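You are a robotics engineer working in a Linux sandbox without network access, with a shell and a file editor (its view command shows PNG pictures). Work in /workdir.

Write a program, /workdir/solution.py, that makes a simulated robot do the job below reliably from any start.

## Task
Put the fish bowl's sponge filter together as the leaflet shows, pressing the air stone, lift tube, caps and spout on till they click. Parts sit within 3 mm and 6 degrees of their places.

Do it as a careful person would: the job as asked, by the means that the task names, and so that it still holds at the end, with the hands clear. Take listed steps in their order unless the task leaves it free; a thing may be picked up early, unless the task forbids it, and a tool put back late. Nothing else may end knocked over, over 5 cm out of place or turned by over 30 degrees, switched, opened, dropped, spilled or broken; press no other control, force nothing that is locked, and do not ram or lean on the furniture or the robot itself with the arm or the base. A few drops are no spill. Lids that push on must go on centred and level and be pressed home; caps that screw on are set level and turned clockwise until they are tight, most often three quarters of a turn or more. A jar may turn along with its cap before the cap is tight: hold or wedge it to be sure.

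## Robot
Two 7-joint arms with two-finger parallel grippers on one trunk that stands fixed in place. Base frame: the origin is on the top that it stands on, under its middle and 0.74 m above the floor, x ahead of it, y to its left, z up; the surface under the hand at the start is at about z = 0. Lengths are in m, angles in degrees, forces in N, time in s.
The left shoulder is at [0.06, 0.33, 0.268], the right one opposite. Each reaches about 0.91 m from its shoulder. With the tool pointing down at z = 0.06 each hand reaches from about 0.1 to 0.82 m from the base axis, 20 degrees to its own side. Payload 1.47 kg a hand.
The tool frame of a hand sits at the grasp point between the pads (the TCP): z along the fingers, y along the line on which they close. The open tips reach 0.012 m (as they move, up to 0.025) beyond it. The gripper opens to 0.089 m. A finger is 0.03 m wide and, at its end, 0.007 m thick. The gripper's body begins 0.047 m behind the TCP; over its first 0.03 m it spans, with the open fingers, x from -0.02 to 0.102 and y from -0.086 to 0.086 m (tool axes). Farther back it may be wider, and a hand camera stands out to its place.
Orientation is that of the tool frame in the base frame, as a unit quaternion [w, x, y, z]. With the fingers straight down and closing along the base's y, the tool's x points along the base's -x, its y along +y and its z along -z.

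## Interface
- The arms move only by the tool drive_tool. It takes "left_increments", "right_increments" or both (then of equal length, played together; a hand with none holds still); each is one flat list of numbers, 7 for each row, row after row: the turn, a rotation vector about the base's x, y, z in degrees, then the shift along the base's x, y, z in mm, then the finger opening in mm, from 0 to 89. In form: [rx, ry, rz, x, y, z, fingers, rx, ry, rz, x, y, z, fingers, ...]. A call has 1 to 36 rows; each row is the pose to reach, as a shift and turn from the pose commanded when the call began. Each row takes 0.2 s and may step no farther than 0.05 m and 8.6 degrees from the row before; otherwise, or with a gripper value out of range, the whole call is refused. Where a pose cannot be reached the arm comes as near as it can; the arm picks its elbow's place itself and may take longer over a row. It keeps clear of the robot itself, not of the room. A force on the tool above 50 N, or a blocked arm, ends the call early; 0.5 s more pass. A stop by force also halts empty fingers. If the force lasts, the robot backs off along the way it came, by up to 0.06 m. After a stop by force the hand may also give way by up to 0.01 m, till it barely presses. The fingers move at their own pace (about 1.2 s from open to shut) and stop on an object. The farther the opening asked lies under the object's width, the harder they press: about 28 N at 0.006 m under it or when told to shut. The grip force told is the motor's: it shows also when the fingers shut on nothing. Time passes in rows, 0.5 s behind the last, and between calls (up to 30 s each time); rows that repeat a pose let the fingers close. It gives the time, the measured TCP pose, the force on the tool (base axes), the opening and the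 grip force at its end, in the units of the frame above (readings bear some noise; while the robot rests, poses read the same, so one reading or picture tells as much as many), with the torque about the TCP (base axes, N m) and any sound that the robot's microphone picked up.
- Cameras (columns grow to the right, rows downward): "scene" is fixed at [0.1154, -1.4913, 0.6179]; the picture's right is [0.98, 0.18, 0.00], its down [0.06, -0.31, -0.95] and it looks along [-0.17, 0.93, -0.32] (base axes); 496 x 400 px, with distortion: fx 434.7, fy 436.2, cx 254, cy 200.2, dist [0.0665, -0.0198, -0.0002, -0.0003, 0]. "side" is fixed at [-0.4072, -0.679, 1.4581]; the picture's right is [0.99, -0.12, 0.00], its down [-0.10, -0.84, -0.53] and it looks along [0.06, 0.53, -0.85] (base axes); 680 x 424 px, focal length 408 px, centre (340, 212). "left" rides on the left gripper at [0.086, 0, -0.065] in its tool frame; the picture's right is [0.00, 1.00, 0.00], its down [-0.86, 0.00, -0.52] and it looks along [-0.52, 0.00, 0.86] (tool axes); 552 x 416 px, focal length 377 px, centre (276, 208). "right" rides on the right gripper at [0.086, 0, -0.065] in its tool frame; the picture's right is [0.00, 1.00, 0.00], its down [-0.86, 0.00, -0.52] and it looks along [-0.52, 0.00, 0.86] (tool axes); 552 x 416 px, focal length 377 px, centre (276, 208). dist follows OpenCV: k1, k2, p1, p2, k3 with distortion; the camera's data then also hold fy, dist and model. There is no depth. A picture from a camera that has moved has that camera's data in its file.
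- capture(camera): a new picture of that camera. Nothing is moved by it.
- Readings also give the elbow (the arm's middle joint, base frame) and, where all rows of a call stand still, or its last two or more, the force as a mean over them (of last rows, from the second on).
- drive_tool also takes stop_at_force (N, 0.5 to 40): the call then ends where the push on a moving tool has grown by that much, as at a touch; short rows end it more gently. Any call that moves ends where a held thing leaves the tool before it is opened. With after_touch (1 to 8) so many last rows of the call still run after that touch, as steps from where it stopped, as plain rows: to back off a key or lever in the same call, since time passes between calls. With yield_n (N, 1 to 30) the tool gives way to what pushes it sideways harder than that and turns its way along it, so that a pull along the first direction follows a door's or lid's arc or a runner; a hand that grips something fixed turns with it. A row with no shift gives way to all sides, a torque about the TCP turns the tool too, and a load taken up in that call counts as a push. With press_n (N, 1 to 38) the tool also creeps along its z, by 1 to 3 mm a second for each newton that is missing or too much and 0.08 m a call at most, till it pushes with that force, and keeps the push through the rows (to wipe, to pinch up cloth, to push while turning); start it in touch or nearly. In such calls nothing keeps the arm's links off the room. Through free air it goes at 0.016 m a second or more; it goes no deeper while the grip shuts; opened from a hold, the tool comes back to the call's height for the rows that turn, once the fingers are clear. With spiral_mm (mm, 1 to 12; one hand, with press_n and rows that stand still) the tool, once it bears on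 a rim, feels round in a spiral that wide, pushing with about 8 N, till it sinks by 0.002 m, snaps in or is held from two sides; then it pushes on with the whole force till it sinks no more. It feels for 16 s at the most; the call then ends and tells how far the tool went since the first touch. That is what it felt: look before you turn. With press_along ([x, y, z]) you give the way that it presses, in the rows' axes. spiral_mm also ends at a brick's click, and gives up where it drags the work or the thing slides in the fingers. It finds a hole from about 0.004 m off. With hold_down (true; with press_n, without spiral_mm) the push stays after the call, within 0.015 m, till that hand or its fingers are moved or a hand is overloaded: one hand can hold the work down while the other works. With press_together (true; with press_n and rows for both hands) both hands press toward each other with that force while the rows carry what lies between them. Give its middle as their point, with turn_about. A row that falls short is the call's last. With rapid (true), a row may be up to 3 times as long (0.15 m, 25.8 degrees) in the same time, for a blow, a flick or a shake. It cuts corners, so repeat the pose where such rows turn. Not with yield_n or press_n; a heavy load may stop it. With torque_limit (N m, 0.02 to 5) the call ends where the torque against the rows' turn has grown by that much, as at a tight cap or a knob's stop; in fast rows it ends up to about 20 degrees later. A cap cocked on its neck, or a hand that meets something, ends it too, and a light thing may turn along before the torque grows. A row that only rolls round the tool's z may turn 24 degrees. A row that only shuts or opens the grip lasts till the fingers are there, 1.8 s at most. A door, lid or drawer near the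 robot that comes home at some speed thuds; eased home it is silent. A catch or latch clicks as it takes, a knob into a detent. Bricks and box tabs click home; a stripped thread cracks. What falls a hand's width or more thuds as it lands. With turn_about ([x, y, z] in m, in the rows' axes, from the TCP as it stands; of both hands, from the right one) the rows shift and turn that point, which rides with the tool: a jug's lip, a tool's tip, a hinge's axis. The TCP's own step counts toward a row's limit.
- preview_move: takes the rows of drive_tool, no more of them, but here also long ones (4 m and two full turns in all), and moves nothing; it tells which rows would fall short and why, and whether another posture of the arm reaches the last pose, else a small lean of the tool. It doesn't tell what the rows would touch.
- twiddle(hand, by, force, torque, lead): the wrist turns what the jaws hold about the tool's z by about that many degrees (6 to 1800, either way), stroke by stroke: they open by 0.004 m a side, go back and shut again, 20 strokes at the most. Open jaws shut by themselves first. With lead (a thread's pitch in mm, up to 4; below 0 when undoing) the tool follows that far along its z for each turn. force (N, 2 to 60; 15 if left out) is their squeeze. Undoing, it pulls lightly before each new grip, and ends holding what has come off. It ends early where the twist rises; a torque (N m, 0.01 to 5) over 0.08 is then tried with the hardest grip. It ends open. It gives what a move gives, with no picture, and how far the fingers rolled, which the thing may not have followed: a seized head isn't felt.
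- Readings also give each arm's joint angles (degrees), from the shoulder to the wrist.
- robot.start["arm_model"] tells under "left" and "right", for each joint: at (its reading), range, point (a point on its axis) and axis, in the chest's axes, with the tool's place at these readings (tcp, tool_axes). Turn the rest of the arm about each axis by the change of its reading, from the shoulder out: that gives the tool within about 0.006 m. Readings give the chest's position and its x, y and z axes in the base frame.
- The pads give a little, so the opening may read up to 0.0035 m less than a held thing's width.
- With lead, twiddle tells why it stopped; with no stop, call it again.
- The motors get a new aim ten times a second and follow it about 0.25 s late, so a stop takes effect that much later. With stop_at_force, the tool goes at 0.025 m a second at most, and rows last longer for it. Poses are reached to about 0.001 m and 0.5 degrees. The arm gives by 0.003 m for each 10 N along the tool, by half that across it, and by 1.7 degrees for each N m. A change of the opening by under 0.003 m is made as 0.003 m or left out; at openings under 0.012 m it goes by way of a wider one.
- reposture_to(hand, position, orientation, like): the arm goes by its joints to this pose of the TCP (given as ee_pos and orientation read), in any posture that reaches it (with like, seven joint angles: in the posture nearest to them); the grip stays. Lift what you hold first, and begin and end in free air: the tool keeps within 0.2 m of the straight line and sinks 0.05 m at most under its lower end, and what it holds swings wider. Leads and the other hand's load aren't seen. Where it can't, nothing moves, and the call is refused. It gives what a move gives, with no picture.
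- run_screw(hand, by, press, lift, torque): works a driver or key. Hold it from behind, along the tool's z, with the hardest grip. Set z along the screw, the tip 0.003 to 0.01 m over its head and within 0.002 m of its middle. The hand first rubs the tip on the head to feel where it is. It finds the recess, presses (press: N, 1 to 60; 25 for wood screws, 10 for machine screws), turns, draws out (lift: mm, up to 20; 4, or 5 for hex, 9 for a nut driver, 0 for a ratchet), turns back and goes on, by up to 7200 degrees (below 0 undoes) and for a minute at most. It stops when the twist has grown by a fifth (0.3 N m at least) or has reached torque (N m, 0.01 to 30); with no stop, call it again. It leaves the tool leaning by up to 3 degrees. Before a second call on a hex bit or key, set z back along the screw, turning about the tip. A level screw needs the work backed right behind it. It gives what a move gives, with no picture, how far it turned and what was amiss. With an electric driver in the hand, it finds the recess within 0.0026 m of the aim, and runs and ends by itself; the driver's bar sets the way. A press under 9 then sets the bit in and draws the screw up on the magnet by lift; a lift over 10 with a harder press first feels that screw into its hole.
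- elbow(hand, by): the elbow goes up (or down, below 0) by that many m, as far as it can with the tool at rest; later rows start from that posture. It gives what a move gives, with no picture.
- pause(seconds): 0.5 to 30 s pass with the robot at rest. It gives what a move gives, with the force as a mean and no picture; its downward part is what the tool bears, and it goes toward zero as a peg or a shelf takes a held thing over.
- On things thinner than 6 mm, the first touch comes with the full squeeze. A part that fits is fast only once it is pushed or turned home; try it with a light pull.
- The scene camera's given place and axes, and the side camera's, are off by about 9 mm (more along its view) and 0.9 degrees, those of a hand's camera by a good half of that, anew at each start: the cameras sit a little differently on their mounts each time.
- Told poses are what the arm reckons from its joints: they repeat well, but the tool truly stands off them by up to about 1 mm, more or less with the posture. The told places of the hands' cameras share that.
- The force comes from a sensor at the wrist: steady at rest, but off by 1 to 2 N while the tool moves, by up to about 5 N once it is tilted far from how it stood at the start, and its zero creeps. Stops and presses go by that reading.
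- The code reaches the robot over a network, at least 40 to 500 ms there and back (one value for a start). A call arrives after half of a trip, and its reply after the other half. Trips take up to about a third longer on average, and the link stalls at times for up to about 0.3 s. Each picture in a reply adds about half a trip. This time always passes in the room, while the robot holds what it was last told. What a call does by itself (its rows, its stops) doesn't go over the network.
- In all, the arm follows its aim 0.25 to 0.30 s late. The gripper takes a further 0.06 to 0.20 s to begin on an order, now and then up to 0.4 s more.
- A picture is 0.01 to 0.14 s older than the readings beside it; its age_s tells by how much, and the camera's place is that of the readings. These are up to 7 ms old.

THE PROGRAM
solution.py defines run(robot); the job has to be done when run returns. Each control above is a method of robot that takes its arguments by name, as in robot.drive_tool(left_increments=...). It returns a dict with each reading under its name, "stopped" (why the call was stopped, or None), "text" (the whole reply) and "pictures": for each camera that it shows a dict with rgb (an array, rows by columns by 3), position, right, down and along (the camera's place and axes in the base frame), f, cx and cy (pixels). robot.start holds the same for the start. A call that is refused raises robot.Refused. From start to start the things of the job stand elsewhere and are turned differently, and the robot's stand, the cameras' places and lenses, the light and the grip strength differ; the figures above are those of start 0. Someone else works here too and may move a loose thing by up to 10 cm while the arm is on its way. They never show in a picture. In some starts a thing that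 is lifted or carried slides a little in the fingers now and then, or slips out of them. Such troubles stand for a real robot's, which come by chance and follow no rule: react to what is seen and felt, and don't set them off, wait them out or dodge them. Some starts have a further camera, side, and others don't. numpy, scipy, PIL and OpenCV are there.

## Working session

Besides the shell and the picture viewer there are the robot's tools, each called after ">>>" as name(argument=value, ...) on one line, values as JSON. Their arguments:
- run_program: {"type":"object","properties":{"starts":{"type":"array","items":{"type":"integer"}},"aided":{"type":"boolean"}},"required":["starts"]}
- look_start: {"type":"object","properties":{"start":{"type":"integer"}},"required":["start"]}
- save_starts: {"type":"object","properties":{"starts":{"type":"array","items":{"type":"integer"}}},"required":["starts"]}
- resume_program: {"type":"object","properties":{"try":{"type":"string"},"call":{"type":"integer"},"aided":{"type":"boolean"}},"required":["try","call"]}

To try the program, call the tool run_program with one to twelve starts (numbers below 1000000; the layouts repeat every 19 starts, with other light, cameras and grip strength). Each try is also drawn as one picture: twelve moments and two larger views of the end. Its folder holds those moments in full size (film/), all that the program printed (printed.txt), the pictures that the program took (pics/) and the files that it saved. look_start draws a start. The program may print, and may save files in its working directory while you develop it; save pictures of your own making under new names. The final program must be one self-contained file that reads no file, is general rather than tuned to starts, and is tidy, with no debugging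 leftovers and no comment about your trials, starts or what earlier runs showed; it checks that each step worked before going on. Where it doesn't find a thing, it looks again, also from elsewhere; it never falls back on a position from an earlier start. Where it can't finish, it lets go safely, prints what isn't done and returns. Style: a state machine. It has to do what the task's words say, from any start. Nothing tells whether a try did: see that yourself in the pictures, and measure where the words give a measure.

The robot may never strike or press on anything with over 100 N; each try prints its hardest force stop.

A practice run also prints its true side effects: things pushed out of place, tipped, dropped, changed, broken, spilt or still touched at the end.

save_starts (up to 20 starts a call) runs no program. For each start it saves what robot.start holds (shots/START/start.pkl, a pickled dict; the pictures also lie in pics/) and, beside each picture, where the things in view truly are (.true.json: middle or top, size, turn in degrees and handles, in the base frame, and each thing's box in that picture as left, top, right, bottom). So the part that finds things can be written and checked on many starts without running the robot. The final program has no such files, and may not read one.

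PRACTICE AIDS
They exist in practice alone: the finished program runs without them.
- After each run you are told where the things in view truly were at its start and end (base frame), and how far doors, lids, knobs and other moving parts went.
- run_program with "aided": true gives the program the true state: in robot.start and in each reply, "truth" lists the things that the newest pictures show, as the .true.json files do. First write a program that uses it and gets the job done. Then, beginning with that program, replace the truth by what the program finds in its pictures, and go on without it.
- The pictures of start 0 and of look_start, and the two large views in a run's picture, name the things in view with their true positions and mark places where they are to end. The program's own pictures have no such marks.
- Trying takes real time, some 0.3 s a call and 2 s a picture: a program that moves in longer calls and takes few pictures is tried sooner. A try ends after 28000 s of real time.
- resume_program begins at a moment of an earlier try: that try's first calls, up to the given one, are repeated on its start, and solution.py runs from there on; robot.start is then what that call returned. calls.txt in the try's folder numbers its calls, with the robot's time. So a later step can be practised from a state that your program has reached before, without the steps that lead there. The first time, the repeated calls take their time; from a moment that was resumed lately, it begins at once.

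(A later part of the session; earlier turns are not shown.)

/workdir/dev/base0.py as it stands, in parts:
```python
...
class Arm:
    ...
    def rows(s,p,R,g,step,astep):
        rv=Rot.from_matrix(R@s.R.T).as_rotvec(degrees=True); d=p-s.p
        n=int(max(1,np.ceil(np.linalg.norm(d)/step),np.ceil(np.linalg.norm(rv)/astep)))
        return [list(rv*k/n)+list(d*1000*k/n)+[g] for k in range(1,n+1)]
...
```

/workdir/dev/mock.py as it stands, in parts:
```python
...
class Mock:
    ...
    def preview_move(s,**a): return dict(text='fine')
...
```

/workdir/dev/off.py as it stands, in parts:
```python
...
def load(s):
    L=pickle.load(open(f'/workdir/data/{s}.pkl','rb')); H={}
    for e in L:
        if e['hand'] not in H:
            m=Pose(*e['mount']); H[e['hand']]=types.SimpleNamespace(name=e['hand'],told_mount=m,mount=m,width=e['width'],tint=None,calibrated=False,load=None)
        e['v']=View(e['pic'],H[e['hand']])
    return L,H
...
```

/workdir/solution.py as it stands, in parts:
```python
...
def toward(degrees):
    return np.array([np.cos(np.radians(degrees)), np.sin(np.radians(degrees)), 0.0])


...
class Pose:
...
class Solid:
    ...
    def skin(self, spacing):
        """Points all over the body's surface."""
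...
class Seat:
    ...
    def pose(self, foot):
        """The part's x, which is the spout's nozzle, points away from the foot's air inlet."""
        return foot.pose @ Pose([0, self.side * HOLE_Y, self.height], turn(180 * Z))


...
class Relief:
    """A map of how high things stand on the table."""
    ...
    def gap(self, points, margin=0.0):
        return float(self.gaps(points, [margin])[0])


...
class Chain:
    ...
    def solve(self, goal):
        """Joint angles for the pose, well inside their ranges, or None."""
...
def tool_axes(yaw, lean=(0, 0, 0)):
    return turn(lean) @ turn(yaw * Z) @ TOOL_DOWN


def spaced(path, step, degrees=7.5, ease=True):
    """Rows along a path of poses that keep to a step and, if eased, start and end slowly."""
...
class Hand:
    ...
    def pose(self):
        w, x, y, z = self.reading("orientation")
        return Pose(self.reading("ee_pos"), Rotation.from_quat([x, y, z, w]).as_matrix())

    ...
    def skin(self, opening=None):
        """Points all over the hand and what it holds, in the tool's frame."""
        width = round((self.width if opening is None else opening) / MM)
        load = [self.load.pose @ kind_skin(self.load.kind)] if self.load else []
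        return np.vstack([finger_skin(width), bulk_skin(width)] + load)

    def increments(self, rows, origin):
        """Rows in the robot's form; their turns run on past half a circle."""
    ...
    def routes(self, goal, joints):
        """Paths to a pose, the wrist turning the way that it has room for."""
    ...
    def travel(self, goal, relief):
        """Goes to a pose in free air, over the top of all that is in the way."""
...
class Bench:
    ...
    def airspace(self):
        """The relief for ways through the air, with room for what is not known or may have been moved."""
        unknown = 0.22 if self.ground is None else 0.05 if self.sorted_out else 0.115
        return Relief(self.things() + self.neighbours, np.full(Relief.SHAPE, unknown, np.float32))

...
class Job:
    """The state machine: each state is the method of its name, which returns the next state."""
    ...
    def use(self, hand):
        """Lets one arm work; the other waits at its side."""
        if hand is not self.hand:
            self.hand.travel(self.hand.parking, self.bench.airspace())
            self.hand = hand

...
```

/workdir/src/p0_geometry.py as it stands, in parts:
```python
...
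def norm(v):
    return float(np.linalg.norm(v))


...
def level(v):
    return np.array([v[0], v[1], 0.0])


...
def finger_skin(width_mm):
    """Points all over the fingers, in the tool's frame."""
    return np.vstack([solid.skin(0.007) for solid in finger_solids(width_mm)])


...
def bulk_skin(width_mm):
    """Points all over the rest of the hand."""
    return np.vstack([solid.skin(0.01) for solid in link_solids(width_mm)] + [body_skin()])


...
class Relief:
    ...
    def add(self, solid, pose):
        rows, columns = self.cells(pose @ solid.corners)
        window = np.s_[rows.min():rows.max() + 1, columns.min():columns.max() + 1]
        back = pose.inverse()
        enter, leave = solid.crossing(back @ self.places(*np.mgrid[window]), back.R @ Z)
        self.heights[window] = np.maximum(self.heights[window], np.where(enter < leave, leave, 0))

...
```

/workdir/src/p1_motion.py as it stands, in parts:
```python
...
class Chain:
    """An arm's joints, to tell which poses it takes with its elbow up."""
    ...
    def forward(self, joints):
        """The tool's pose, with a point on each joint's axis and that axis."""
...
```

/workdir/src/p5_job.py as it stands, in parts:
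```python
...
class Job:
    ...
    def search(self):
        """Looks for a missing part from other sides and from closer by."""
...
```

```bash
cd /workdir; cat > /tmp/s1.py <<'E'
import re,sys,glob,numpy as np
for f in sorted(glob.glob(f'/workdir/runs/{sys.argv[1]}_start*/log.txt')):
    s=f.split('start')[1].split('/')[0]; L=open(f).read().split('\n')
    for i,l in enumerate(L):
        if l.strip().startswith('plan '): m=re.search(r'plan (.).*lean \d+/(\d+) yaw \S+/(\S+)',l); plan=m[1]+m[2]+' y'+m[3]
        if l.strip().startswith('target'): tg=np.array(eval(re.search(r'target (\[.*?\])',l)[1])); hm=np.array(eval(re.search(r'mid (\[.*?\])',l)[1])); tr=eval(L[i+1].strip()[6:]); tr=min(tr,key=lambda t:np.linalg.norm(t[0]-hm)) if tr else None
        if l.startswith('THREAD') and 'sponge' in l:
            j=i+1; out=[]
            while not re.match('CHECK|RECOVER|END',L[j]):
                x=L[j]; j+=1
                if x.startswith('PRESS'): out.append('|')
                if 'stop_at' in x and 'tip' in x:
                    t=np.array(eval(re.search(r'tip (\[.*?\])',x)[1])); w=float(re.search(r' w([\d.]+)',x)[1])
                    if t[2]<108: out.append('%+.1f%+.1f:%.0f%s'%(*(t-tg)[:2],t[2],'R' if w>38 else ''))
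            print(s,l.split('] ')[1][0],plan,'err',(np.array(tr[0])-hm).round(1),tr[1],' '.join(out))
E
python3 /tmp/s1.py 021
```

```text
0 c r20 y-105 err [0.3 1.5 0.4] 2 +0.3-0.6:103R +0.4-0.5:100R | +0.2-0.6:33R
0 c r10 y104 err [ 0.1 -0.5  0.2] 2 +0.9+0.0:102 -0.7-0.4:96R | -0.2-0.4:81R +0.0-0.3:81R +0.2-0.1:80R
0 f r10 y-90 err [-1.1  1.  -0.4] 0 -0.6-0.1:104R -0.2+0.4:100R | +0.1+0.8:64R
0 f r10 y90 err [ 0.2 -1.1  0.2] 0 +0.7+0.7:105 +0.2-0.1:104 +1.1-0.4:102 +0.9-1.1:98R | +0.6-1.5:61R
10 c r20 y-75 err [-0.1  2.   1.1] 2 +0.5+0.0:102R +0.4+0.1:99R | +0.4+1.4:90R +0.0+0.4:89R +0.2-0.2:33R
10 c r10 y105 err [ 0.6 -1.2  1.6] 1 +0.5-0.3:104 +1.0+0.2:103 +0.7-0.5:103 +0.5-0.7:102 -0.5+0.4:98R -0.1+0.7:99R | -0.9+0.4:31R
10 f l10 y-90 err [-0.3  0.2 -0.1] 1 -0.8-0.3:100R -0.8-0.3:100R | +0.0-0.4:64R
10 f l10 y90 err [ 0.  -1.3 -0.2] 2 +0.5+0.8:104 +0.8+0.4:104 -0.1-1.1:99R -0.2-1.1:100R | -0.2-1.0:62R
12 c r10 y103 err [ 0.1 -1.   1.5] 0 -0.4+1.0:104 +0.5+1.2:103 -0.2-0.4:102 -0.1-0.5:98R | -0.6-1.2:31R
12 c r10 y-77 err [0.  1.  0.9] 1 +0.0-0.3:99R +0.1-0.3:99R | +0.4-0.6:33R
12 f l0 y-106 err [-0.5  0.2  0.5] 0 -0.6-0.5:100R -0.3-0.6:99R | +0.7-1.3:63R
12 f r0 y-106 err [0.  0.6 0.8] 0 +0.3-0.2:104R -0.1+0.0:100R | +0.3-0.3:63R
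13 c r10 y-103 err [0.  1.5 1. ] 0 +0.2+1.4:102 +0.5+1.2:99 | -0.1-0.3:92R +0.9+0.8:83R +0.5+1.5:83R
13 c r20 y122 err [ 0.5 -1.9  1.3] 1 +0.9+1.0:104 +1.0+1.1:104 +0.8+0.0:103 +0.8-0.1:102 -0.3+1.6:102 -0.5+1.4:100 | -0.8+0.8:89 -0.9+0.4:87 +0.0+0.8:84
2 c r20 y-75 err [-1.5  0.9  0.1] 3 +0.0+0.5:103R +0.1+0.3:100R | +0.2+0.3:34R
4 c r20 y-75 err [-0.4  1.1 -0.1] 0 +0.5+1.0:104 -0.4+0.5:103 -0.6+1.3:101R -0.6+1.5:100R | -0.6+0.9:32R
4 c r10 y-76 err [-0.5  0.7  0.9] 0 -0.3+0.5:100R +0.1+0.6:100R | +0.1+0.1:33R
4 f r10 y-90 err [-0.1  1.6  0.5] 1 +0.0+0.1:102R +0.1+0.5:100R | -0.2+1.2:95R +0.3+1.1:94R +0.3+1.4:94R
4 f r10 y-90 err [0.7 0.3 0.1] 4 -0.5+0.2:100R -0.5+0.3:100R | -0.3+0.2:91R +0.1+0.0:65R
4 f l0 y-105 err [1.1 0.7 1.5] 0 +1.1-0.9:102 +0.9-0.9:100 | -0.4+0.1:96R +0.1+0.3:96R -0.6-0.2:68R
5 c l10 y-105 err [ 0.5  0.5 -0.2] 0 +1.0-0.8:105 +0.8-0.6:104 +1.1+0.2:103 +1.1+0.3:102 +0.1-0.7:102 +0.1-1.1:102 | +0.5-1.2:97 -0.4-0.9:93 -0.2-0.7:92
5 c l10 y-105 err [ 0.5  2.8 14.1] 1 +0.4+0.6:98 +0.2+0.5:100 | +1.2-0.1:92 +1.1+0.4:91 +0.8+0.1:88
5 c r30 y-75 err [-1.3  4.1  0.7] 177 -0.1+0.6:105 -0.1+0.3:104R -0.6+1.0:101R -0.3+1.3:100R | -0.8+2.1:90R -0.5+2.6:89R -0.6+1.9:89R
5 c r10 y-76 err [0.1 1.1 1.1] 1 +0.0+0.8:104 +0.0-0.2:100R | +0.2-0.1:31R
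5 f l10 y-90 err [0.  0.9 0.6] 2 +0.6-0.2:104 +0.5+0.3:104 -0.7+1.4:100R -0.8+1.5:99R | -0.2+0.7:62R
5 f l20 y75 err [-0.3 -2.1  1. ] 1 -0.7-0.4:103R -0.7-0.3:99R | -0.6-1.1:86R -0.7-0.5:62R
9 c r10 y-74 err [-0.9  2.1  0.7] 0 -0.1+1.1:104 +0.2+1.2:103 -0.6+0.7:98R -0.4+0.8:99R | -0.8-0.7:31R
9 c r10 y-74 err [-0.5  0.9  0.7] 0 -0.1+1.7:101 +0.1+2.0:99 | +1.0+1.6:95 +1.6+3.1:93 +3.2+4.3:91
9 c r10 y-74 err [ 1.9 -6.  15.5] 1 -0.3+0.0:100 -0.4+0.1:100 | +0.2+0.1:89 -0.2-0.2:86 +0.2+0.5:85
9 c r45 y122 err [-0.3  0.6 -0.9] 0 +0.5-0.2:107 +1.4-0.4:107 +1.4-0.1:106 +1.4-0.6:105 +0.2+1.3:104 +0.1+1.2:104 +0.9+0.5:104 +0.9+0.4:103 -1.4+0.9:102 -2.1+0.3:97R | -2.1+0.5:32R
9 f l0 y-102 err [0.1 1.6 1.6] 3 -0.1+0.0:104 +0.3-0.1:104 +0.6+0.6:104 +0.0+1.5:101R | +0.4+1.7:93R +0.0+0.9:93R +0.1+0.6:93R
9 f l0 y-102 err [-0.1  0.5  0.5] 2 -0.2+0.8:107R +0.4-0.4:98R +0.3-0.2:97R | +0.1-0.8:62R
9 f l0 y-102 err [0.4 1.5 1.1] 0 +0.6+0.3:104 +0.9+0.5:103 +0.6+0.7:102 +0.7+0.8:102 | -0.2+0.6:97R +0.1+0.9:84R +0.3+0.1:83R
```

```bash
cd /workdir; cat > dev/pk2.py <<'E'
import re,sys,glob,numpy as np
KEY=sys.argv[2]
for f in sorted(glob.glob(f'/workdir/runs/{sys.argv[1]}_start*/log.txt')):
    s=f.split('start')[1].split('/')[0]; L=open(f).read().split('\n')
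    for i,l in enumerate(L):
        if l.strip().startswith('plan '): m=re.search(r'plan (.).*lean \d+/(\d+) yaw \S+/(\S+)',l); plan=m[1]+m[2]+' y'+m[3]; yaw=np.radians(float(m[3])); fits=[]
        if l.strip().startswith('fit') and KEY in l and 'd [' in l and 'fits' in dir(): fits.append(l[l.index('sup')+4:].replace(', ',','))
        if l.strip().startswith('target'): tg=np.array(eval(re.search(r'target (\[.*?\])',l)[1])); hm=np.array(eval(re.search(r'mid (\[.*?\])',l)[1])); tr=eval(L[i+1].strip()[6:]); tr=min(tr,key=lambda t:np.linalg.norm(t[0]-hm)) if tr else None
        if l.startswith('THREAD') and KEY in l:
            j=i+1; out=[]; ex=-np.array([np.cos(yaw),np.sin(yaw)]); ey=np.array([-np.sin(yaw),np.cos(yaw)]); first=True
            while not re.match('CHECK|RECOVER|END',L[j]):
                x=L[j]; j+=1
                if x.startswith('PRESS'): out.append('|')
                if ('stop_at' in x or 'spiral' in x) and 'tip' in x:
                    if first: first=False; continue
                    t=np.array(eval(re.search(r'tip (\[.*?\])',x)[1]))-tg; out.append('%s%+.1f%+.1f:%.0f'%('S'*('spiral' in x),t[:2]@ex,t[:2]@ey,t[2]))
            e=np.array(tr[0])-hm if tr else np.zeros(3)
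            print(s,plan,'err %+.1f%+.1f%+.1f'%(e[:2]@ex,e[:2]@ey,e[2]),'t',tr and tr[1],'::',' '.join(out))
            if len(sys.argv)>3: print('        ',' ; '.join(fits[1:3]))
E
python3 dev/pk2.py 021 strainer v;python3 dev/pk2.py 021 cap v
```

```text
0 l10 y-90 err +1.5+0.6+1.1 t 0 :: -0.2+0.7:17 +1.0+0.3:12 | +1.5+0.8:-1
         0.91 d [-0.2,-0.1,-0.2] r [0.3,0.7,-0.1] ; 0.62 d [1.7,-0.0,3.2] r [0.4,-4.4,-0.1]
0 l0 y90 err -0.7+0.4+0.1 t 0 :: +0.4-1.4:11 | +0.4-1.0:0
         0.91 d [0.3,-0.0,-0.0] r [0.2,-0.3,-0.0] ; 0.88 d [0.5,-0.0,-0.2] r [0.2,-0.4,-0.0]
10 r0 y-90 err +1.3+0.4+0.6 t 0 :: +0.8+0.2:18 +1.7+0.0:18 -1.2-0.1:12 | -1.2+0.3:1
         0.78 d [-1.0,-0.0,-0.1] r [-0.2,0.6,0.0] ; 0.61 d [1.0,-0.1,5.0] r [-0.3,-5.6,-0.0]
10 r10 y90 err +0.6+0.5+0.0 t 1 :: +0.4+0.7:18 +0.7-0.6:19 -1.0+0.5:19 -0.6-0.9:19 +0.2+1.1:12 | +0.4+1.0:1
         0.78 d [-1.8,0.1,-0.2] r [-0.3,1.0,0.1] ; 0.80 d [-0.1,0.2,-1.8] r [-0.4,-0.5,0.1]
12 r0 y-90 err +2.9-0.7+0.4 t 1 :: +0.4+0.6:18 +2.0-0.1:18 -0.6-0.0:16 +0.4+0.2:18 -0.0+1.3:18 +0.7+1.1:18 -0.6-0.8:17 +2.9-0.6:18 -1.9-0.6:12 | -1.8-0.0:0
         0.79 d [-2.1,-0.1,-0.2] r [0.2,2.2,0.0] ; 0.62 d [1.6,-0.0,4.4] r [0.1,-5.7,-0.0]
12 r0 y90 err -0.2+0.0+0.4 t 0 :: -0.2-1.0:18 +0.6-0.1:18 -1.5-0.1:18 +0.8-0.9:18 -0.6+1.2:17 +0.1-0.3:18 -1.1-0.5:18 +1.8-0.5:18 -2.3+0.3:18 S+1.0+3.5:-1 | +1.0+3.7:-1
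         0.86 d [-0.2,0.0,-0.0] r [-0.3,-0.6,-0.0] ; 0.92 d [0.8,0.1,-1.1] r [-0.2,-1.3,-0.0]
13 r0 y-88 err +0.9-0.3+0.2 t 0 :: -0.3+0.9:18 +0.9+0.6:18 -0.8-0.2:18 +0.3-0.3:18 -0.8+1.0:18 +0.4+1.5:18 +0.0-0.7:18 +2.2-0.3:17 -1.4+0.4:17 S+4.8+1.3:-1 | +5.1+1.3:-2
         0.85 d [-0.2,0.0,0.0] r [-0.7,-0.6,0.0] ; 0.84 d [-0.2,-0.0,0.0] r [-0.7,-0.6,0.0]
13 r0 y-73 err +0.3-0.6+0.8 t 1 :: -0.5+0.6:18 +1.2+0.1:18 -0.9+0.2:11 | -0.5+0.6:1
         0.92 d [-0.7,0.0,0.1] r [-0.4,-0.2,-0.0] ; 0.92 d [-1.5,0.1,0.8] r [-0.3,0.4,-0.0]
2 r0 y-90 err +1.2-0.1+0.0 t 1 :: +0.1+0.0:12 | +0.2-0.1:0
         0.72 d [-1.1,0.0,-0.1] r [-0.4,0.7,0.0] ; 0.63 d [2.8,-0.1,3.1] r [-0.6,-7.0,-0.1]
2 r0 y-105 err +0.8-0.2-0.3 t 0 :: -0.2+0.5:18 +1.5-0.7:17 -0.7+0.8:18 -0.2-0.6:18 -0.0+1.4:18 +1.3+1.1:18 -0.1-0.1:18 +2.8-0.8:17 -2.0+0.7:18 S+1.2-1.7:15
         0.86 d [-0.3,0.1,0.0] r [-0.2,-1.0,-0.0] ; 0.66 d [1.7,0.0,3.8] r [-0.3,-6.7,-0.0]
2 r0 y-105 err +3.3-0.1+3.7 t 2 :: +0.6+0.8:16 +1.9+0.1:16 -0.8-0.1:13 | -0.7+0.3:-3
         0.86 d [-0.3,0.1,0.0] r [-0.2,-1.0,-0.0] ; 0.66 d [1.7,0.0,3.8] r [-0.3,-6.7,-0.0]
4 r0 y-90 err +2.0+0.2-0.2 t 1 :: +1.2+0.6:18 +1.8-0.5:18 -1.3-0.1:12 | -1.1+0.1:-0
         0.88 d [-0.8,-0.1,-0.1] r [-0.4,1.3,0.0] ; 0.60 d [-0.8,-0.1,-6.6] r [-0.2,6.0,0.0]
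4 r0 y-75 err +0.2+0.1+0.1 t 0 :: +0.5+0.0:18 +1.6+0.0:17 -1.0-0.2:16 +1.1-1.0:17 -0.8+1.8:18 +0.9+1.0:17 -0.8-0.9:12 | -0.4-0.7:-1
         0.83 d [-0.1,-0.0,0.0] r [0.1,-0.5,0.0] ; 0.88 d [0.1,-0.1,-0.1] r [0.0,-0.7,-0.0]
5 l10 y-90 err +0.9+0.0-0.5 t 1 :: -0.3+0.8:19 +0.8+0.1:19 -0.6-0.5:12 | -0.8-0.5:1
         0.87 d [-3.1,-0.0,-0.2] r [-0.4,0.4,0.1] ; 0.66 d [-1.2,0.1,3.3] r [-0.0,-5.0,0.0]
5 l0 y90 err +0.7-0.2+0.5 t 0 :: -0.2+0.1:18 +1.5-1.0:18 -0.8+0.0:18 +1.0-1.4:18 -0.6+0.5:12 | -0.1+0.6:0
         0.86 d [-0.7,0.1,0.0] r [-0.2,-0.6,-0.0] ; 0.86 d [-0.5,0.1,-0.2] r [-0.1,-0.8,-0.0]
9 r0 y-89 err +1.9-0.6+0.2 t 1 :: -0.1-0.7:18 +1.5+0.1:18 -0.1+0.2:18 +1.3+0.1:18 -0.3+1.4:18 +0.6+1.1:18 -1.4-0.4:12 | -1.5-1.0:1
         0.76 d [-1.1,0.0,-0.2] r [0.1,1.6,-0.0] ; 0.77 d [-0.2,0.1,-1.1] r [0.2,1.1,-0.0]
9 r0 y106 err +0.2+0.1+0.4 t 0 :: -0.2-0.5:17 +1.2-0.5:17 -1.3-0.4:17 +0.3-1.8:17 -0.6+0.8:17 +0.1+0.9:17 -0.2-1.2:17 +1.7-0.1:17 -2.7+0.1:17 S-1.9+2.7:-1 | -1.9+2.7:-2
         0.89 d [-0.6,0.0,-0.0] r [-0.3,-0.5,0.0] ; 0.88 d [-0.1,0.0,-0.5] r [-0.4,-0.9,-0.0]
0 l0 y-105 err -0.1-0.4+0.4 t 0 :: -0.4-0.8:3 | -0.2+0.3:1
         0.88 d [-0.5,0.1,0.1] r [0.2,0.0,-0.0] ; 0.88 d [-0.7,0.1,0.3] r [0.3,-0.1,-0.0]
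0 r0 y-105 err +1.4-0.4+0.7 t 0 :: -0.5-0.1:2 | +0.5+0.3:1
         0.92 d [0.2,0.0,-0.3] r [0.1,-0.7,-0.0] ; 0.92 d [0.4,0.0,-0.5] r [0.1,-0.8,-0.0]
10 l0 y-105 err +0.3+0.3+0.4 t 0 :: +0.1-0.0:2 | +0.1+0.5:2
         0.97 d [0.1,0.0,0.1] r [-0.2,-0.9,-0.0] ; 0.97 d [-0.2,0.0,0.3] r [-0.2,-1.2,0.0]
10 r0 y-104 err +0.6-0.6+0.1 t 0 :: +1.2+0.4:7 +1.6+0.0:7 -0.5+0.6:6 +1.1-0.9:7 -0.4+0.9:6 +0.3+1.2:6 +0.8-0.6:7 +2.7+0.6:7 -2.0+0.1:2 | -1.2-0.3:1
         0.97 d [-2.4,-0.0,0.2] r [-0.1,-0.9,0.0] ; 0.99 d [-2.7,-0.0,0.5] r [-0.1,-1.3,0.0]
12 r10 y88 err +0.3+0.3-0.1 t 1 :: -0.4-0.7:8 +0.5-0.2:8 -1.9-0.0:8 -0.9-1.0:8 -0.7+0.2:8 -0.5+0.2:7 -1.2-2.3:8 +1.1-0.9:3 | +0.7-0.4:2
         0.92 d [-1.1,-0.1,0.3] r [-0.0,0.3,0.0] ; 0.92 d [-1.5,-0.1,0.8] r [-0.1,0.2,0.0]
12 r0 y-106 err +0.9-0.4+0.3 t 0 :: +0.4+0.3:2 | +0.6+0.6:2
         0.91 d [-0.3,-0.0,0.1] r [-0.1,-0.7,-0.0] ; 0.90 d [-0.4,-0.0,0.2] r [-0.1,-0.9,-0.0]
4 r0 y-106 err +0.1+0.5+0.1 t 1 :: +1.3-0.1:8 +1.1+0.1:8 -1.1-0.2:2 | -0.6-0.2:2
         0.99 d [0.6,-0.0,0.1] r [-0.2,-0.5,-0.0] ; 0.99 d [0.4,-0.0,0.3] r [-0.2,-0.8,-0.0]
4 r40 y104 err +0.6-0.2-0.5 t 1 :: -0.3-0.5:7 +0.5-0.7:3 | +0.0-1.0:2
         0.96 d [-2.2,-0.0,0.0] r [0.1,-0.8,-0.1] ; 0.98 d [-2.4,-0.0,0.3] r [0.1,-1.0,-0.1]
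5 r0 y-106 err +1.3+0.3+0.9 t 1 :: -0.2-0.3:3 | +0.3-0.5:3
         1.00 d [-0.3,0.1,0.0] r [0.2,-1.0,0.0] ; 0.99 d [-0.5,0.1,0.2] r [0.1,-1.2,0.0]
5 r30 y-76 err -0.0+0.2-0.5 t 1 :: +0.1-0.8:3 | +0.1-0.4:3
         0.89 d [0.9,0.1,0.6] r [-0.0,0.2,-0.0] ; 0.81 d [2.2,0.2,-0.5] r [0.0,-10.0,0.0]
9 l10 y107 err +0.3+0.5-0.2 t 0 :: +0.4-0.5:9 +1.8+0.4:7 -0.4-0.4:8 +1.5-0.9:8 +0.1+0.7:7 +1.2+0.6:6 -0.2+0.1:6 +2.1-0.1:6 -1.5+0.1:8 S+1.1+0.0:0 | +2.3-0.8:2
         0.97 d [1.3,-0.1,0.6] r [-0.0,-0.2,-0.0] ; 0.97 d [0.2,-0.1,1.6] r [-0.1,-0.8,0.0]
9 l0 y-118 err +0.3-0.1+0.9 t 0 :: -0.3+0.4:8 +0.7+0.2:8 -0.8+0.6:6 +0.5-0.3:7 -0.9+1.1:6 +0.1+2.0:7 -0.9-0.4:6 +1.8+0.3:8 -1.8-0.0:2 | -1.4+0.3:2
         1.00 d [-2.0,-0.1,0.2] r [-0.1,-0.7,0.0] ; 1.00 d [-2.3,-0.1,0.5] r [-0.1,-0.9,-0.0]
```

```bash
cd /workdir; sed -n '278,350p' runs/021_start2/log.txt | cut -c1-170 | uniq -c | head -80; grep -n "" runs/021_start2/calls.txt | sed -n '330,345p' | cut -c1-200
```

```text
      1     fit foot 5 v [45] sup 0.66 d [0.6, 0.0, 0.3] r [-0.0, 0.0, 0.1]
      1     fit foot 5 v [45] sup 0.67 d [0.6, 0.0, 0.2] r [-0.0, 0.0, 0.1]
      1     fit coarse sponge 1 v [45] sup 0.90 d [0.7, 0.3, -0.3] r [-2.5, -0.6, 0.0]
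      1       overlap coarse sponge 0.80
      1     truth [([170.0, 263.0, 25.0], 0, 6.0), ([282.0, 109.0, 51.0], 0, 179.0)]
      1 CHOOSE  [t 532 call 291 pic 46 right] coarse sponge
      1 INSPECT  [t 532 call 291 pic 46 right] coarse sponge
      1       preview (row 14: the arm would meet the other arm; short by 0.005 m and 3.0 degrees; no clear posture reaches the last pose from here; it does with 
      1       preview (row 15: the arm would meet the other arm; short by 0.004 m and 1.0 degrees; no clear posture reaches the last pose from here; it does with 
      1       preview (row 22: the arm would meet the other arm; short by 0.009 m and 0.0 degrees; no clear posture reaches the last pose from here; it does with 
      1       preview (row 14: the arm would meet the other arm; short by 0.005 m and 3.0 degrees; no clear posture reaches the last pose from here; it does with 
      1       preview (row 15: the arm would meet the other arm; short by 0.004 m and 1.0 degrees; no clear posture reaches the last pose from here; it does with 
      1       preview (row 22: the arm would meet the other arm; short by 0.009 m and 0.0 degrees; no clear posture reaches the last pose from here; it does with 
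      1       reposture
      1       preview (row 11: the arm would meet the other arm; short by 0.021 m and 0.0 degrees; no clear posture reaches the last pose from here; it does with 
      1       preview (row 12: the arm would meet the other arm; short by 0.005 m and 0.0 degrees; no clear posture reaches the last pose from here; it does with 
      1       preview (row 12: the arm would meet the other arm; short by 0.004 m and 0.0 degrees; no clear posture reaches the last pose from here; it does with 
      1       preview (row 10: the arm would meet the other arm; short by 0.021 m and 4.0 degrees; no clear posture reaches the last pose from here; it does with 
      1       preview (row 11: the arm would meet the other arm; short by 0.015 m and 2.0 degrees; no clear posture reaches the last pose from here; it does with 
      1       preview (row 19: the arm would meet the other arm; short by 0.013 m and 0.0 degrees; no clear posture reaches the last pose from here; it does with 
      1       preview (row 20: the arm would meet the other arm; short by 0.008 m and 8.0 degrees; no clear posture reaches the last pose from here; it does with 
      1       preview (row 21: the arm would meet the other arm; short by 0.005 m and 2.0 degrees; no clear posture reaches the last pose from here; it does with 
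      1       preview (row 28: the arm would meet the other arm; short by 0.003 m and 0.0 degrees; no clear posture reaches the last pose from here; it does with 
      1       reposture
      1       preview (row 10: the arm would meet the other arm; short by 0.022 m and 0.0 degrees; no clear posture reaches the last pose from here; it does with 
      1       preview (row 11: the arm would meet the other arm; short by 0.015 m and 0.0 degrees; no clear posture reaches the last pose from here; it does with 
      1       preview (row 11: the arm would meet the other arm; short by 0.014 m and 0.0 degrees; no clear posture reaches the last pose from here; it does with 
      1       preview (row 11: the arm would meet the other arm; short by 0.013 m and 1.0 degrees; no clear posture reaches the last pose from here; it does with 
      1       preview (row 11: the arm would meet the other arm; short by 0.008 m and 1.0 degrees; no clear posture reaches the last pose from here; it does with 
      1       preview (row 15: the arm would meet the other arm; short by 0.008 m and 0.0 degrees; no clear posture reaches the last pose from here; it does with 
      1       preview (row 18: the arm would meet the other arm; short by 0.007 m and 6.0 degrees; no clear posture reaches the last pose from here; it does with 
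      1       preview (row 19: the arm would meet the other arm; short by 0.004 m and 2.0 degrees; no clear posture reaches the last pose from here; it does with 
      1       preview (row 25: the arm would meet the other arm; short by 0.01 m and 0.0 degrees; no clear posture reaches the last pose from here; it does with t
      1       reposture
      1       preview (row 11: the arm would meet the other arm; short by 0.011 m and 0.0 degrees; no clear posture reaches the last pose from here; it does with 
      2       preview (row 11: the arm would meet the other arm; short by 0.007 m and 0.0 degrees; no clear posture reaches the last pose from here; it does with 
      1       preview (row 10: the arm would meet the other arm; short by 0.02 m and 2.0 degrees; no clear posture reaches the last pose from here; it does with t
      1       preview (row 11: the arm would meet the other arm; short by 0.014 m and 1.0 degrees; no clear posture reaches the last pose from here; it does with 
      1       preview (row 15: the arm would meet the other arm; short by 0.012 m and 0.0 degrees; no clear posture reaches the last pose from here; it does with 
      1       preview (row 20: the arm would meet the other arm; short by 0.007 m and 7.0 degrees; no clear posture reaches the last pose from here; it does with 
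      1       preview (row 22: the arm would meet the other arm; short by 0.013 m and 7.0 degrees; no clear posture reaches the last pose from here; it does with 
      1       preview (row 28: the arm would meet the other arm; short by 0.014 m and 0.0 degrees; no clear posture reaches the last pose from here; it does with 
      1       reposture
      1       preview (row 10: the arm would meet the other arm; short by 0.021 m and 0.0 degrees; no clear posture reaches the last pose from here; it does with 
      2       preview (row 11: the arm would meet the other arm; short by 0.014 m and 0.0 degrees; no clear posture reaches the last pose from here; it does with 
      1       preview (row 11: the arm would meet the other arm; short by 0.018 m and 3.0 degrees; no clear posture reaches the last pose from here; it does with 
      1       preview (row 12: the arm would meet the other arm; short by 0.005 m and 1.0 degrees; no clear posture reaches the last pose from here; it does with 
      1       preview (row 20: the arm would meet the other arm; short by 0.007 m and 0.0 degrees; no clear posture reaches the last pose from here; it does with 
      1       preview (row 14: the arm would meet the other arm; short by 0.005 m and 3.0 degrees; no clear posture reaches the last pose from here; it does with 
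      1       preview (row 16: the arm would meet the other arm; short by 0.009 m and 2.0 degrees; no clear posture reaches the last pose from here; it does with 
      1       preview (row 21: the arm would meet the other arm; short by 0.007 m and 0.0 degrees; no clear posture reaches the last pose from here; it does with 
      1       reposture
      1       preview (row 11: the arm would meet the other arm; short by 0.022 m and 0.0 degrees; no clear posture reaches the last pose from here; it does with 
      2       preview (row 12: the arm would meet the other arm; short by 0.006 m and 0.0 degrees; no clear posture reaches the last pose from here; it does with 
      1       preview (row 13: the arm would meet the other arm; short by 0.015 m and 4.0 degrees; no clear posture reaches the last pose from here; it does with 
      1       preview (row 14: the arm would meet the other arm; short by 0.021 m and 5.0 degrees; no clear posture reaches the last pose from here; it does with 
      1       preview (row 23: the arm would meet the other arm; short by 0.012 m and 0.0 degrees; no clear posture reaches the last pose from here; it does with 
      1       preview (row 20: the arm would meet the other arm; short by 0.002 m and 3.0 degrees; no clear posture reaches the last pose from here; it does with 
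      1       preview (row 24: the arm would meet the other arm; short by 0.004 m and 2.0 degrees; no clear posture reaches the last pose from here; it does with 
      1       preview (row 31: the arm would meet the other arm; short by 0.005 m and 0.0 degrees; no clear posture reaches the last pose from here; it does with 
      1       reposture
      1       preview (row 10: the arm would meet the other arm; short by 0.02 m and 0.0 degrees; no clear posture reaches the last pose from here; it does with t
      2       preview (row 11: the arm would meet the other arm; short by 0.012 m and 0.0 degrees; no clear posture reaches the last pose from here; it does with 
      1   TROUBLE no camera gets a view of that place
      1     truth [([170.0, 263.0, 25.0], 0, 6.0), ([282.0, 109.0, 51.0], 0, 179.0)]
      1 RECOVER  [t 624 call 375 pic 46 right] coarse sponge
      1 SURVEY  [t 624 call 375 pic 46 right] coarse sponge
      1 SORT_OUT  [t 635 call 384 pic 49 right] coarse sponge
      1     fit foot 6 v [46, 47, 48] sup 0.79 d [-1.0, 0.9, -0.2] r [0.0, 0.0, 0.7]
330:330 574.5 s preview_move
331:331 574.8 s preview_move
332:332 575.0 s preview_move
333:333 575.3 s preview_move
334:334 575.5 s preview_move
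335:335 575.8 s preview_move
336:336 576.0 s preview_move
337:337 583.3 s drive_tool
338:338 583.6 s preview_move
339:339 583.8 s preview_move
340:340 584.1 s preview_move
341:341 584.4 s preview_move
342:342 587.1 s drive_tool
343:343 590.9 s reposture_to
344:344 591.1 s preview_move
345:345 591.3 s preview_move
```

```bash
cd /workdir; cat src/p[0-9]_*.py > solution.py; cat >> solution.py <<'E'

def run(robot):
    import pickle
    job=Job(robot); b=job.bench; rng=np.random.default_rng(0); out=[]
    rel=Relief(b.posts)
    for hand in job.hands:
        job.use(hand)
        hand.travel(Pose([0.3,0.08*hand.side,0.33],tool_axes(90*hand.side)),b.airspace())
        n=0
        while n<520:
            post=b.posts[rng.choice(3,p=[.24,.38,.38])]
            p=post.pose.p+rng.uniform(.085,.26)*toward(rng.uniform(-85,85))+rng.choice([.04,.04,.09,.14,.2])*Z
            if abs(p[1])>.42: continue
            tool=Pose(p,tool_axes(rng.uniform(-180,180),rng.choice([0,10,20,30,40,50])*toward(rng.uniform(0,360))))
            q=hand.chain.solve(tool)
            if q is None or rel.gap(tool@hand.skin(.04),.002)<0: continue
            path=next(hand.routes(tool,q)); rows=spaced(path,.04)
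            picks=np.unique(np.linspace(0,len(rows)-1,20).round().astype(int))
            try: t=robot.preview_move(**hand.increments([rows[k] for k in picks],hand.pose))['text']
            except robot.Refused as e: t='REF '+str(e)
            out.append((hand.name,tool.p,tool.R,q,len(picks),t)); n+=1
        pickle.dump(dict(out=out,model=robot.start['arm_model'],chest=(robot.start['chest position'],robot.start['chest axes']),readings={k:v for k,v in job.rig.readings.items() if k not in('pictures','truth')}),open('prev_%s.pk'%hand.name,'wb'))
E
```

```text
(no output)
```

>>> run_program(starts=[2], aided=true)

```text
start 2: the program ran to its end; ended at 281 s after 1051 calls; force stops 0; side effects: none; picture: runs/022_start2/film.png
truly, at the start (base frame, m): strainer tube middle [0.315, 0.18, 0.055], turned -90.0 degrees; coarse filter sponge middle [0.17, 0.263, 0.025], turned 6.0 degrees; fine filter sponge middle [0.268, -0.197, 0.021], turned -113.0 degrees; strainer tube middle [0.255, 0.18, 0.055], turned -90.0 degrees; coarse filter sponge middle [0.13, 0.157, 0.02], turned 81.0 degrees; fine filter sponge middle [0.261, -0.043, 0.025], turned -23.0 degrees; air stone middle [0.189, -0.143, 0.014], turned 56.0 degrees; lift tube middle [0.315, -0.03, 0.058], turned -90.0 degrees; filter spout middle [0.188, 0.069, 0.023], turned 68.0 degrees; strainer cap middle [0.131, -0.027, 0.007], turned 120.0 degrees; strainer cap middle [0.362, 0.246, 0.016], turned -106.0 degrees; filter leaflet middle [0.495, 0.071, 0.133], turned -90.0 degrees; candle cup middle [0.34, 0.395, 0.026], turned -90.0 degrees; second window handle middle [0.679, 0.356, 0.537], turned to 0.0 degrees (shut 0.0, open 90.0); filter foot middle [0.286, 0.075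, 0.028], turned -90.0 degrees; candle cup middle [0.26, 0.395, 0.026], turned -90.0 degrees
truly, at the end (base frame, m): strainer tube middle [0.315, 0.18, 0.055], turned -90.0 degrees; coarse filter sponge middle [0.17, 0.263, 0.025], turned 6.0 degrees; fine filter sponge middle [0.268, -0.197, 0.021], turned -113.0 degrees; strainer tube middle [0.255, 0.18, 0.055], turned -90.0 degrees; coarse filter sponge middle [0.13, 0.157, 0.02], turned 81.0 degrees; fine filter sponge middle [0.261, -0.043, 0.025], turned -23.0 degrees; air stone middle [0.189, -0.143, 0.014], turned 56.0 degrees; lift tube middle [0.315, -0.03, 0.058], turned -90.0 degrees; filter spout middle [0.188, 0.069, 0.023], turned 68.0 degrees; strainer cap middle [0.131, -0.027, 0.007], turned 120.0 degrees; strainer cap middle [0.362, 0.246, 0.016], turned -106.0 degrees; filter foot middle [0.286, 0.075, 0.028], turned -90.0 degrees; filter leaflet middle [0.495, 0.071, 0.133], turned -90.0 degrees; beige work board middle [0.26, 0.075, 0.014], turned -90.0 degrees; candle cup middle [0.34, 0.395, 0.026], turned -90.0 degrees; candle cup middle [0.26, 0.395, 0.026], turned -90.0 degrees
truly, parts that move: second window handle turns from 0 (shut) to 90 (open) degrees: 0 at the start, 0 to 0 on the way, 0 at the end
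```

```bash
cd /workdir; cat > dev/selfc.py <<'E'
import pickle,re,collections,types,glob
exec(''.join(open(f).read() for f in sorted(glob.glob('/workdir/src/p[0-9]_*.py'))))
D=pickle.load(open('/workdir/runs/022_start2/prev_left.pk','rb')); out=D['out']
chest=Pose(D['chest'][0],np.array(D['chest'][1],float).T); ch={n:Chain(D['model'][n],chest) for n in('left','right')}
def why(t):
    if 'fall short' not in t: return 'ok'
    m=re.search(r'row (\d+): ([^;]*)',t); return m[2][:40]+(' NOPOST' if 'no clear posture' in t or 'no posture' in t else '')
E
cat > /tmp/d2.py <<'E'
exec(open('/workdir/dev/selfc.py').read())
print(collections.Counter(why(o[-1]) for o in out))
seen=set()
for o in out:
    w=why(o[-1])
    if w not in seen: seen.add(w); print(o[-1][:600]); print()
print(ch['left'].points.round(3), ch['left'].limits)
E
python3 /tmp/d2.py
```

```text
Counter({'ok': 939, 'the arm would meet the other arm NOPOST': 79, "the arm would meet the robot's body NOPOST": 19, 'the arm would meet the other arm': 2, "the arm would meet the robot's body": 1})
right hand would fall short: row 17, 18, 19, 20 (row 17: the arm would meet the other arm; short by 0.011 m and 4.0 degrees; no clear posture reaches the last pose from here; it does with the tool turned by [6.0, 14.0, 0.0] degrees about the base axes)

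every row is in reach

right hand would fall short: row 20 (row 20: the arm would meet the robot's body; short by 0.007 m and 3.0 degrees; no clear posture reaches the last pose from here; it does with the tool turned by [-10.0, -11.0, 0.0] degrees about the base axes)

right hand would fall short: row 16, 17, 18, 19, 20 (row 16: the arm would meet the other arm; short by 0.015 m and 6.0 degrees; another posture of the arm reaches the last pose)

left hand would fall short: row 17 (row 17: the arm would meet the robot's body; short by 0.008 m and 3.0 degrees; another posture of the arm reaches the last pose)

[[ 0.06   0.33   0.268]
 [ 0.06   0.33   0.268]
 [-0.028  0.502  0.489]
 [ 0.013  0.486  0.517]
 [ 0.308  0.319  0.609]
 [ 0.308  0.319  0.609]
 [ 0.371  0.276  0.512]] [[-175.  175.]
 [-116.  118.]
 [-175.  175.]
 [  -3.  181.]
 [-175.  175.]
 [ -95.  178.]
 [-175.  175.]]
```

```bash
cd /workdir; cat > /tmp/d2.py <<'E'
exec(open('/workdir/dev/selfc.py').read())
def segd(P,a,b):
    t=np.clip((P-a)@(b-a)/((b-a)@(b-a)),0,1); return np.linalg.norm(P-a-t[:,None]*(b-a),axis=1)
rows=[]
body=np.vstack([bulk_skin(88),finger_skin(88)])
for n,p,R,q,k,t in out:
    tool=Pose(p,R); side=1 if n=='left' else -1; pts=ch[n].forward(q)[1]
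    ob=np.array([.06,-.33*side,0]); own=np.array([.06,.33*side,0]); w=why(t)
    if w!='ok' and 'NOPOST' not in w: continue
    f={}
    axis=tool@(np.linspace(0,-.29,10)[:,None]*Z); fore=pts[5]+np.linspace(0,1,10)[:,None]*(pts[3]-pts[5]); wrist=pts[6]+np.linspace(0,1,4)[:,None]*(pts[5]-pts[6])
    for nm,base,h in(('o',ob,.3),('s',own,.3),('m',np.zeros(3),.3)):
        f[nm]=[segd(x,base,base+h*Z).min() for x in(tool@body,axis,wrist,fore)]
    rows.append((w,f,n,p))
for key,bad in(('o','other'),('m','body'),('s','body')):
    sel=[r for r in rows if min(r[1][key])<.2 and min(r[1][key])==min(min(v) for v in r[1].values())]
    y=np.array([r[0]!='ok' for r in sel]); F=np.array([r[1][key] for r in sel]); print(key,len(sel),y.sum())
    for j,nm in enumerate(('skin','axis','wrist','fore')):
        print('  ',nm,'bad pct',np.percentile(F[y,j],[0,25,50,75,90,100]).round(3) if y.any() else '', 'ok pct',np.percentile(F[~y,j],[0,2,5,10,25]).round(3))
    if y.any():
        best=[]
        for a in np.arange(.06,.16,.005):
          for b in np.arange(.08,.22,.005):
            for c in np.arange(.08,.24,.01):
              for d in np.arange(.08,.24,.02):
                pr=(F<[a,b,c,d]).any(1); best.append(((pr&~y).sum()+2*(~pr&y).sum(),(pr&~y).sum(),(~pr&y).sum(),round(a,3),round(b,3),round(c,3),round(d,3)))
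        print(sorted(best)[:3])
E
python3 /tmp/d2.py
```

```text
o 371 71
   skin bad pct [0.051 0.073 0.081 0.092 0.097 0.114] ok pct [0.056 0.072 0.077 0.085 0.095]
   axis bad pct [0.105 0.133 0.147 0.158 0.166 0.183] ok pct [0.103 0.127 0.134 0.143 0.165]
   wrist bad pct [0.131 0.149 0.164 0.182 0.193 0.232] ok pct [0.127 0.143 0.152 0.164 0.186]
   fore bad pct [0.131 0.213 0.23  0.25  0.286 0.326] ok pct [0.128 0.156 0.169 0.192 0.223]
[(np.int64(75), np.int64(47), np.int64(14), np.float64(0.07), np.float64(0.13), np.float64(0.17), np.float64(0.08)), (np.int64(75), np.int64(47), np.int64(14), np.float64(0.07), np.float64(0.13), np.float64(0.17), np.float64(0.1)), (np.int64(75), np.int64(47), np.int64(14), np.float64(0.07), np.float64(0.13), np.float64(0.17), np.float64(0.12))]
m 357 16
   skin bad pct [0.059 0.073 0.085 0.095 0.109 0.116] ok pct [0.052 0.059 0.068 0.074 0.086]
   axis bad pct [0.112 0.149 0.16  0.18  0.193 0.205] ok pct [0.097 0.119 0.127 0.135 0.15 ]
   wrist bad pct [0.108 0.142 0.176 0.185 0.194 0.198] ok pct [0.053 0.092 0.104 0.126 0.154]
   fore bad pct [0.074 0.12  0.164 0.186 0.203 0.211] ok pct [0.04  0.067 0.086 0.121 0.158]
[(np.int64(47), np.int64(19), np.int64(14), np.float64(0.06), np.float64(0.08), np.float64(0.08), np.float64(0.08)), (np.int64(47), np.int64(19), np.int64(14), np.float64(0.06), np.float64(0.085), np.float64(0.08), np.float64(0.08)), (np.int64(47), np.int64(19), np.int64(14), np.float64(0.06), np.float64(0.09), np.float64(0.08), np.float64(0.08))]
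s 287 11
   skin bad pct [0.054 0.061 0.064 0.069 0.071 0.077] ok pct [0.058 0.067 0.076 0.081 0.102]
   axis bad pct [0.099 0.109 0.112 0.123 0.128 0.144] ok pct [0.098 0.117 0.125 0.139 0.157]
   wrist bad pct [0.156 0.166 0.171 0.181 0.19  0.208] ok pct [0.128 0.141 0.148 0.159 0.171]
   fore bad pct [0.116 0.123 0.135 0.159 0.172 0.178] ok pct [0.106 0.109 0.114 0.119 0.132]
[(np.int64(11), np.int64(5), np.int64(3), np.float64(0.065), np.float64(0.1), np.float64(0.08), np.float64(0.08)), (np.int64(11), np.int64(5), np.int64(3), np.float64(0.065), np.float64(0.1), np.float64(0.08), np.float64(0.1)), (np.int64(11), np.int64(5), np.int64(3), np.float64(0.065), np.float64(0.1), np.float64(0.09), np.float64(0.08))]
```

```bash
cd /workdir; cat > /tmp/d2.py <<'E'
exec(open('/workdir/dev/selfc.py').read())
from scipy.optimize import minimize
body=np.vstack([bulk_skin(88),finger_skin(88)])[::6]
print({k:v for k,v in D['readings'].items() if 'joint' in k or 'elbow' in k})
for hand in('right','left'):
    side=1 if hand=='left' else -1; ob=np.array([.06,-.33*side,0]); S=[]
    for n,p,R,q,k,t in out:
        w=why(t)
        if n!=hand or norm(level(p)-ob)>.27 or 'body' in w: continue
        tool=Pose(p,R); pts=ch[n].forward(q)[1]
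        S.append((w!='ok',np.vstack([tool@body,pts[6],pts[5]])-ob,tool@(np.linspace(-.07,-.29,8)[:,None]*Z)-ob))
    y=np.array([s[0] for s in S]); print(hand,len(y),y.sum())
    P=np.array([s[1] for s in S]); A=np.array([s[2] for s in S]); res=[]
    for x in np.arange(-.04,.13,.02):
      for yy in np.arange(-.08,.09,.02):
        for z in np.arange(.05,.5,.04):
          for nm,Q in(('skin',P),('axis',A)):
            d=np.linalg.norm(Q-[x,yy,z],axis=2).min(1); o=np.argsort(d); ys=y[o]; err=np.cumsum(~ys)+(ys.sum()-np.cumsum(ys)); k=err.argmin(); res.append((int(err[k]),nm,round(x,2),round(yy,2),round(z,2),round(d[o][k],3)))
    print(np.array(sorted(res)[:6]))
E
python3 /tmp/d2.py
```

```text
{'left_joint angles': [47.4, -25.6, -0.9, 124.8, -0.5, 81.0, -43.4], 'left_elbow': [0.0071, 0.389, 0.555], 'right_joint angles': [-21.8, -3.9, -56.2, 100.8, -3.2, 81.6, -17.6], 'right_elbow': [0.052, -0.3739, 0.5619], "left joints allow a turn about the tool's z of": [200.0, -270.0], "right joints allow a turn about the tool's z of": [190.0, -200.0]}
right 255 41
[['4' 'skin' '-0.02' '-0.06' '0.29' '0.075']
 ['5' 'skin' '-0.04' '-0.04' '0.29' '0.098']
 ['5' 'skin' '-0.02' '-0.08' '0.29' '0.062']
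 ['5' 'skin' '-0.02' '-0.04' '0.25' '0.083']
 ['6' 'skin' '-0.04' '-0.06' '0.29' '0.081']
 ['6' 'skin' '-0.02' '-0.06' '0.25' '0.071']]
left 249 38
[['3' 'skin' '0.02' '0.08' '0.25' '0.05']
 ['4' 'skin' '0.0' '0.04' '0.29' '0.083']
 ['4' 'skin' '0.02' '0.06' '0.29' '0.066']
 ['5' 'skin' '0.0' '0.06' '0.29' '0.073']
 ['5' 'skin' '0.02' '0.08' '0.29' '0.053']
 ['8' 'skin' '-0.02' '0.02' '0.29' '0.109']]
```

```bash
cd /workdir; cat > /tmp/d2.py <<'E'
exec(open('/workdir/dev/selfc.py').read())
body=np.vstack([bulk_skin(88),finger_skin(88)])[::6]
for n,p,R,q,k,t in out:
    w=why(t)
    if 'body' in w:
        tool=Pose(p,R); B=tool@body; pts=ch[n].forward(q)[1]; d=np.hypot(B[:,0],B[:,1]); side=1 if n=='left' else -1; e=np.hypot(B[:,0]-.06,B[:,1]-.33*side)
        print(n,p.round(2),'mast %.3f z%.2f'%(d.min(),B[d.argmin(),2]),'own %.3f z%.2f'%(e.min(),B[e.argmin(),2]),'wrist',pts[5].round(2),q.round(0),re.search('short by.*?degrees',t)[0], re.search(r'row (\d+):',t)[1])
E
python3 /tmp/d2.py
```

```text
right [ 0.15 -0.24  0.04] mast 0.253 z0.07 own 0.062 z0.13 wrist [ 0.25 -0.34  0.26] [ -3.  -6.   0. 171.  32.  63.  57.] short by 0.007 m and 3.0 degrees 20
right [ 0.19 -0.27  0.04] mast 0.299 z0.05 own 0.071 z0.09 wrist [ 0.22 -0.37  0.28] [-14. -17.   0. 175.  33.  57.  40.] short by 0.008 m and 4.0 degrees 19
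right [0.18 0.37 0.14] mast 0.320 z0.22 own 0.568 z0.35 wrist [0.23 0.2  0.33] [ 72.  41.   0.  82.  50.  47. -67.] short by 0.01 m and 1.0 degrees 14
right [ 0.13 -0.25  0.09] mast 0.234 z0.11 own 0.072 z0.07 wrist [ 0.22 -0.32  0.33] [  4. -34.   0. 175.  19.  76. -24.] short by 0.005 m and 1.0 degrees 13
right [ 0.13 -0.42  0.2 ] mast 0.358 z0.25 own 0.059 z0.20 wrist [ 0.23 -0.38  0.43] [-17. -44.   0. 160. -14. 101. -15.] short by 0.004 m and 1.0 degrees 15
right [0.16 0.36 0.14] mast 0.267 z0.32 own 0.497 z0.32 wrist [0.18 0.17 0.32] [76. 34.  0. 97. 78. 32. 34.] short by 0.01 m and 3.0 degrees 18
right [ 0.12 -0.22  0.04] mast 0.101 z0.28 own 0.080 z0.06 wrist [ 0.11 -0.17  0.29] [  73.  -20.    0.  173.   -9.   56. -112.] short by 0.004 m and 1.0 degrees 17
right [ 0.15 -0.42  0.04] mast 0.371 z0.12 own 0.065 z0.13 wrist [ 0.21 -0.41  0.29] [-27. -22.   0. 175. -14.  56. -62.] short by 0.019 m and 2.0 degrees 14
right [0.17 0.3  0.14] mast 0.241 z0.14 own 0.477 z0.32 wrist [0.23 0.12 0.32] [ 70.  28.   0. 106.  72.  45. 101.] short by 0.005 m and 2.0 degrees 20
right [ 0.15 -0.27  0.14] mast 0.105 z0.32 own 0.057 z0.15 wrist [ 0.12 -0.13  0.35] [ 72. -27.   0. 164. -17.  91. -48.] short by 0.006 m and 1.0 degrees 10
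left [0.15 0.39 0.09] mast 0.374 z0.11 own 0.062 z0.18 wrist [0.13 0.5  0.33] [-68. -28.   0. 171.  16.  75.  84.] short by 0.008 m and 4.0 degrees 19
left [0.13 0.4  0.2 ] mast 0.401 z0.16 own 0.070 z0.16 wrist [0.02 0.49 0.41] [-104.  -45.    0.  165.   20.  107.  -44.] short by 0.025 m and 7.0 degrees 17
left [0.09 0.2  0.14] mast 0.092 z0.40 own 0.052 z0.21 wrist [0.04 0.22 0.39] [100. -63.   0. 175. -13.  84. 122.] short by 0.008 m and 3.0 degrees 17
left [ 0.09 -0.21  0.04] mast 0.159 z0.09 own 0.451 z0.12 wrist [ 0.17 -0.14  0.28] [  76.   33.    0.  106.   37.   54. -121.] short by 0.006 m and 1.0 degrees 14
left [ 0.14 -0.2   0.04] mast 0.198 z0.16 own 0.491 z0.15 wrist [ 0.24 -0.24  0.27] [  72.   55.    0.   67.   20.   93. -157.] short by 0.008 m and 3.0 degrees 19
left [ 0.13 -0.23  0.04] mast 0.204 z0.09 own 0.474 z0.11 wrist [ 0.24 -0.16  0.26] [  70.   41.    0.   95.   43.   65. -133.] short by 0.005 m and 1.0 degrees 15
left [ 0.19 -0.28  0.04] mast 0.215 z0.07 own 0.485 z0.10 wrist [ 0.16 -0.14  0.25] [ 78.  34.   0. 109.  23.  20. 162.] short by 0.004 m and 2.0 degrees 20
left [ 0.05 -0.22  0.04] mast 0.134 z0.15 own 0.366 z0.21 wrist [ 0.11 -0.08  0.24] [ 83.  27.   0. 124. 102.  37. -45.] short by 0.01 m and 1.0 degrees 15
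left [0.11 0.23 0.14] mast 0.169 z0.23 own 0.062 z0.16 wrist [0.25 0.21 0.36] [  33.  -21.    0.  160.   13.   90. -125.] short by 0.006 m and 2.0 degrees 13
left [0.15 0.39 0.04] mast 0.355 z0.13 own 0.073 z0.05 wrist [0.19 0.44 0.29] [ -41.  -22.    0.  174.    5.   57. -146.] short by 0.022 m and 1.0 degrees 12
```

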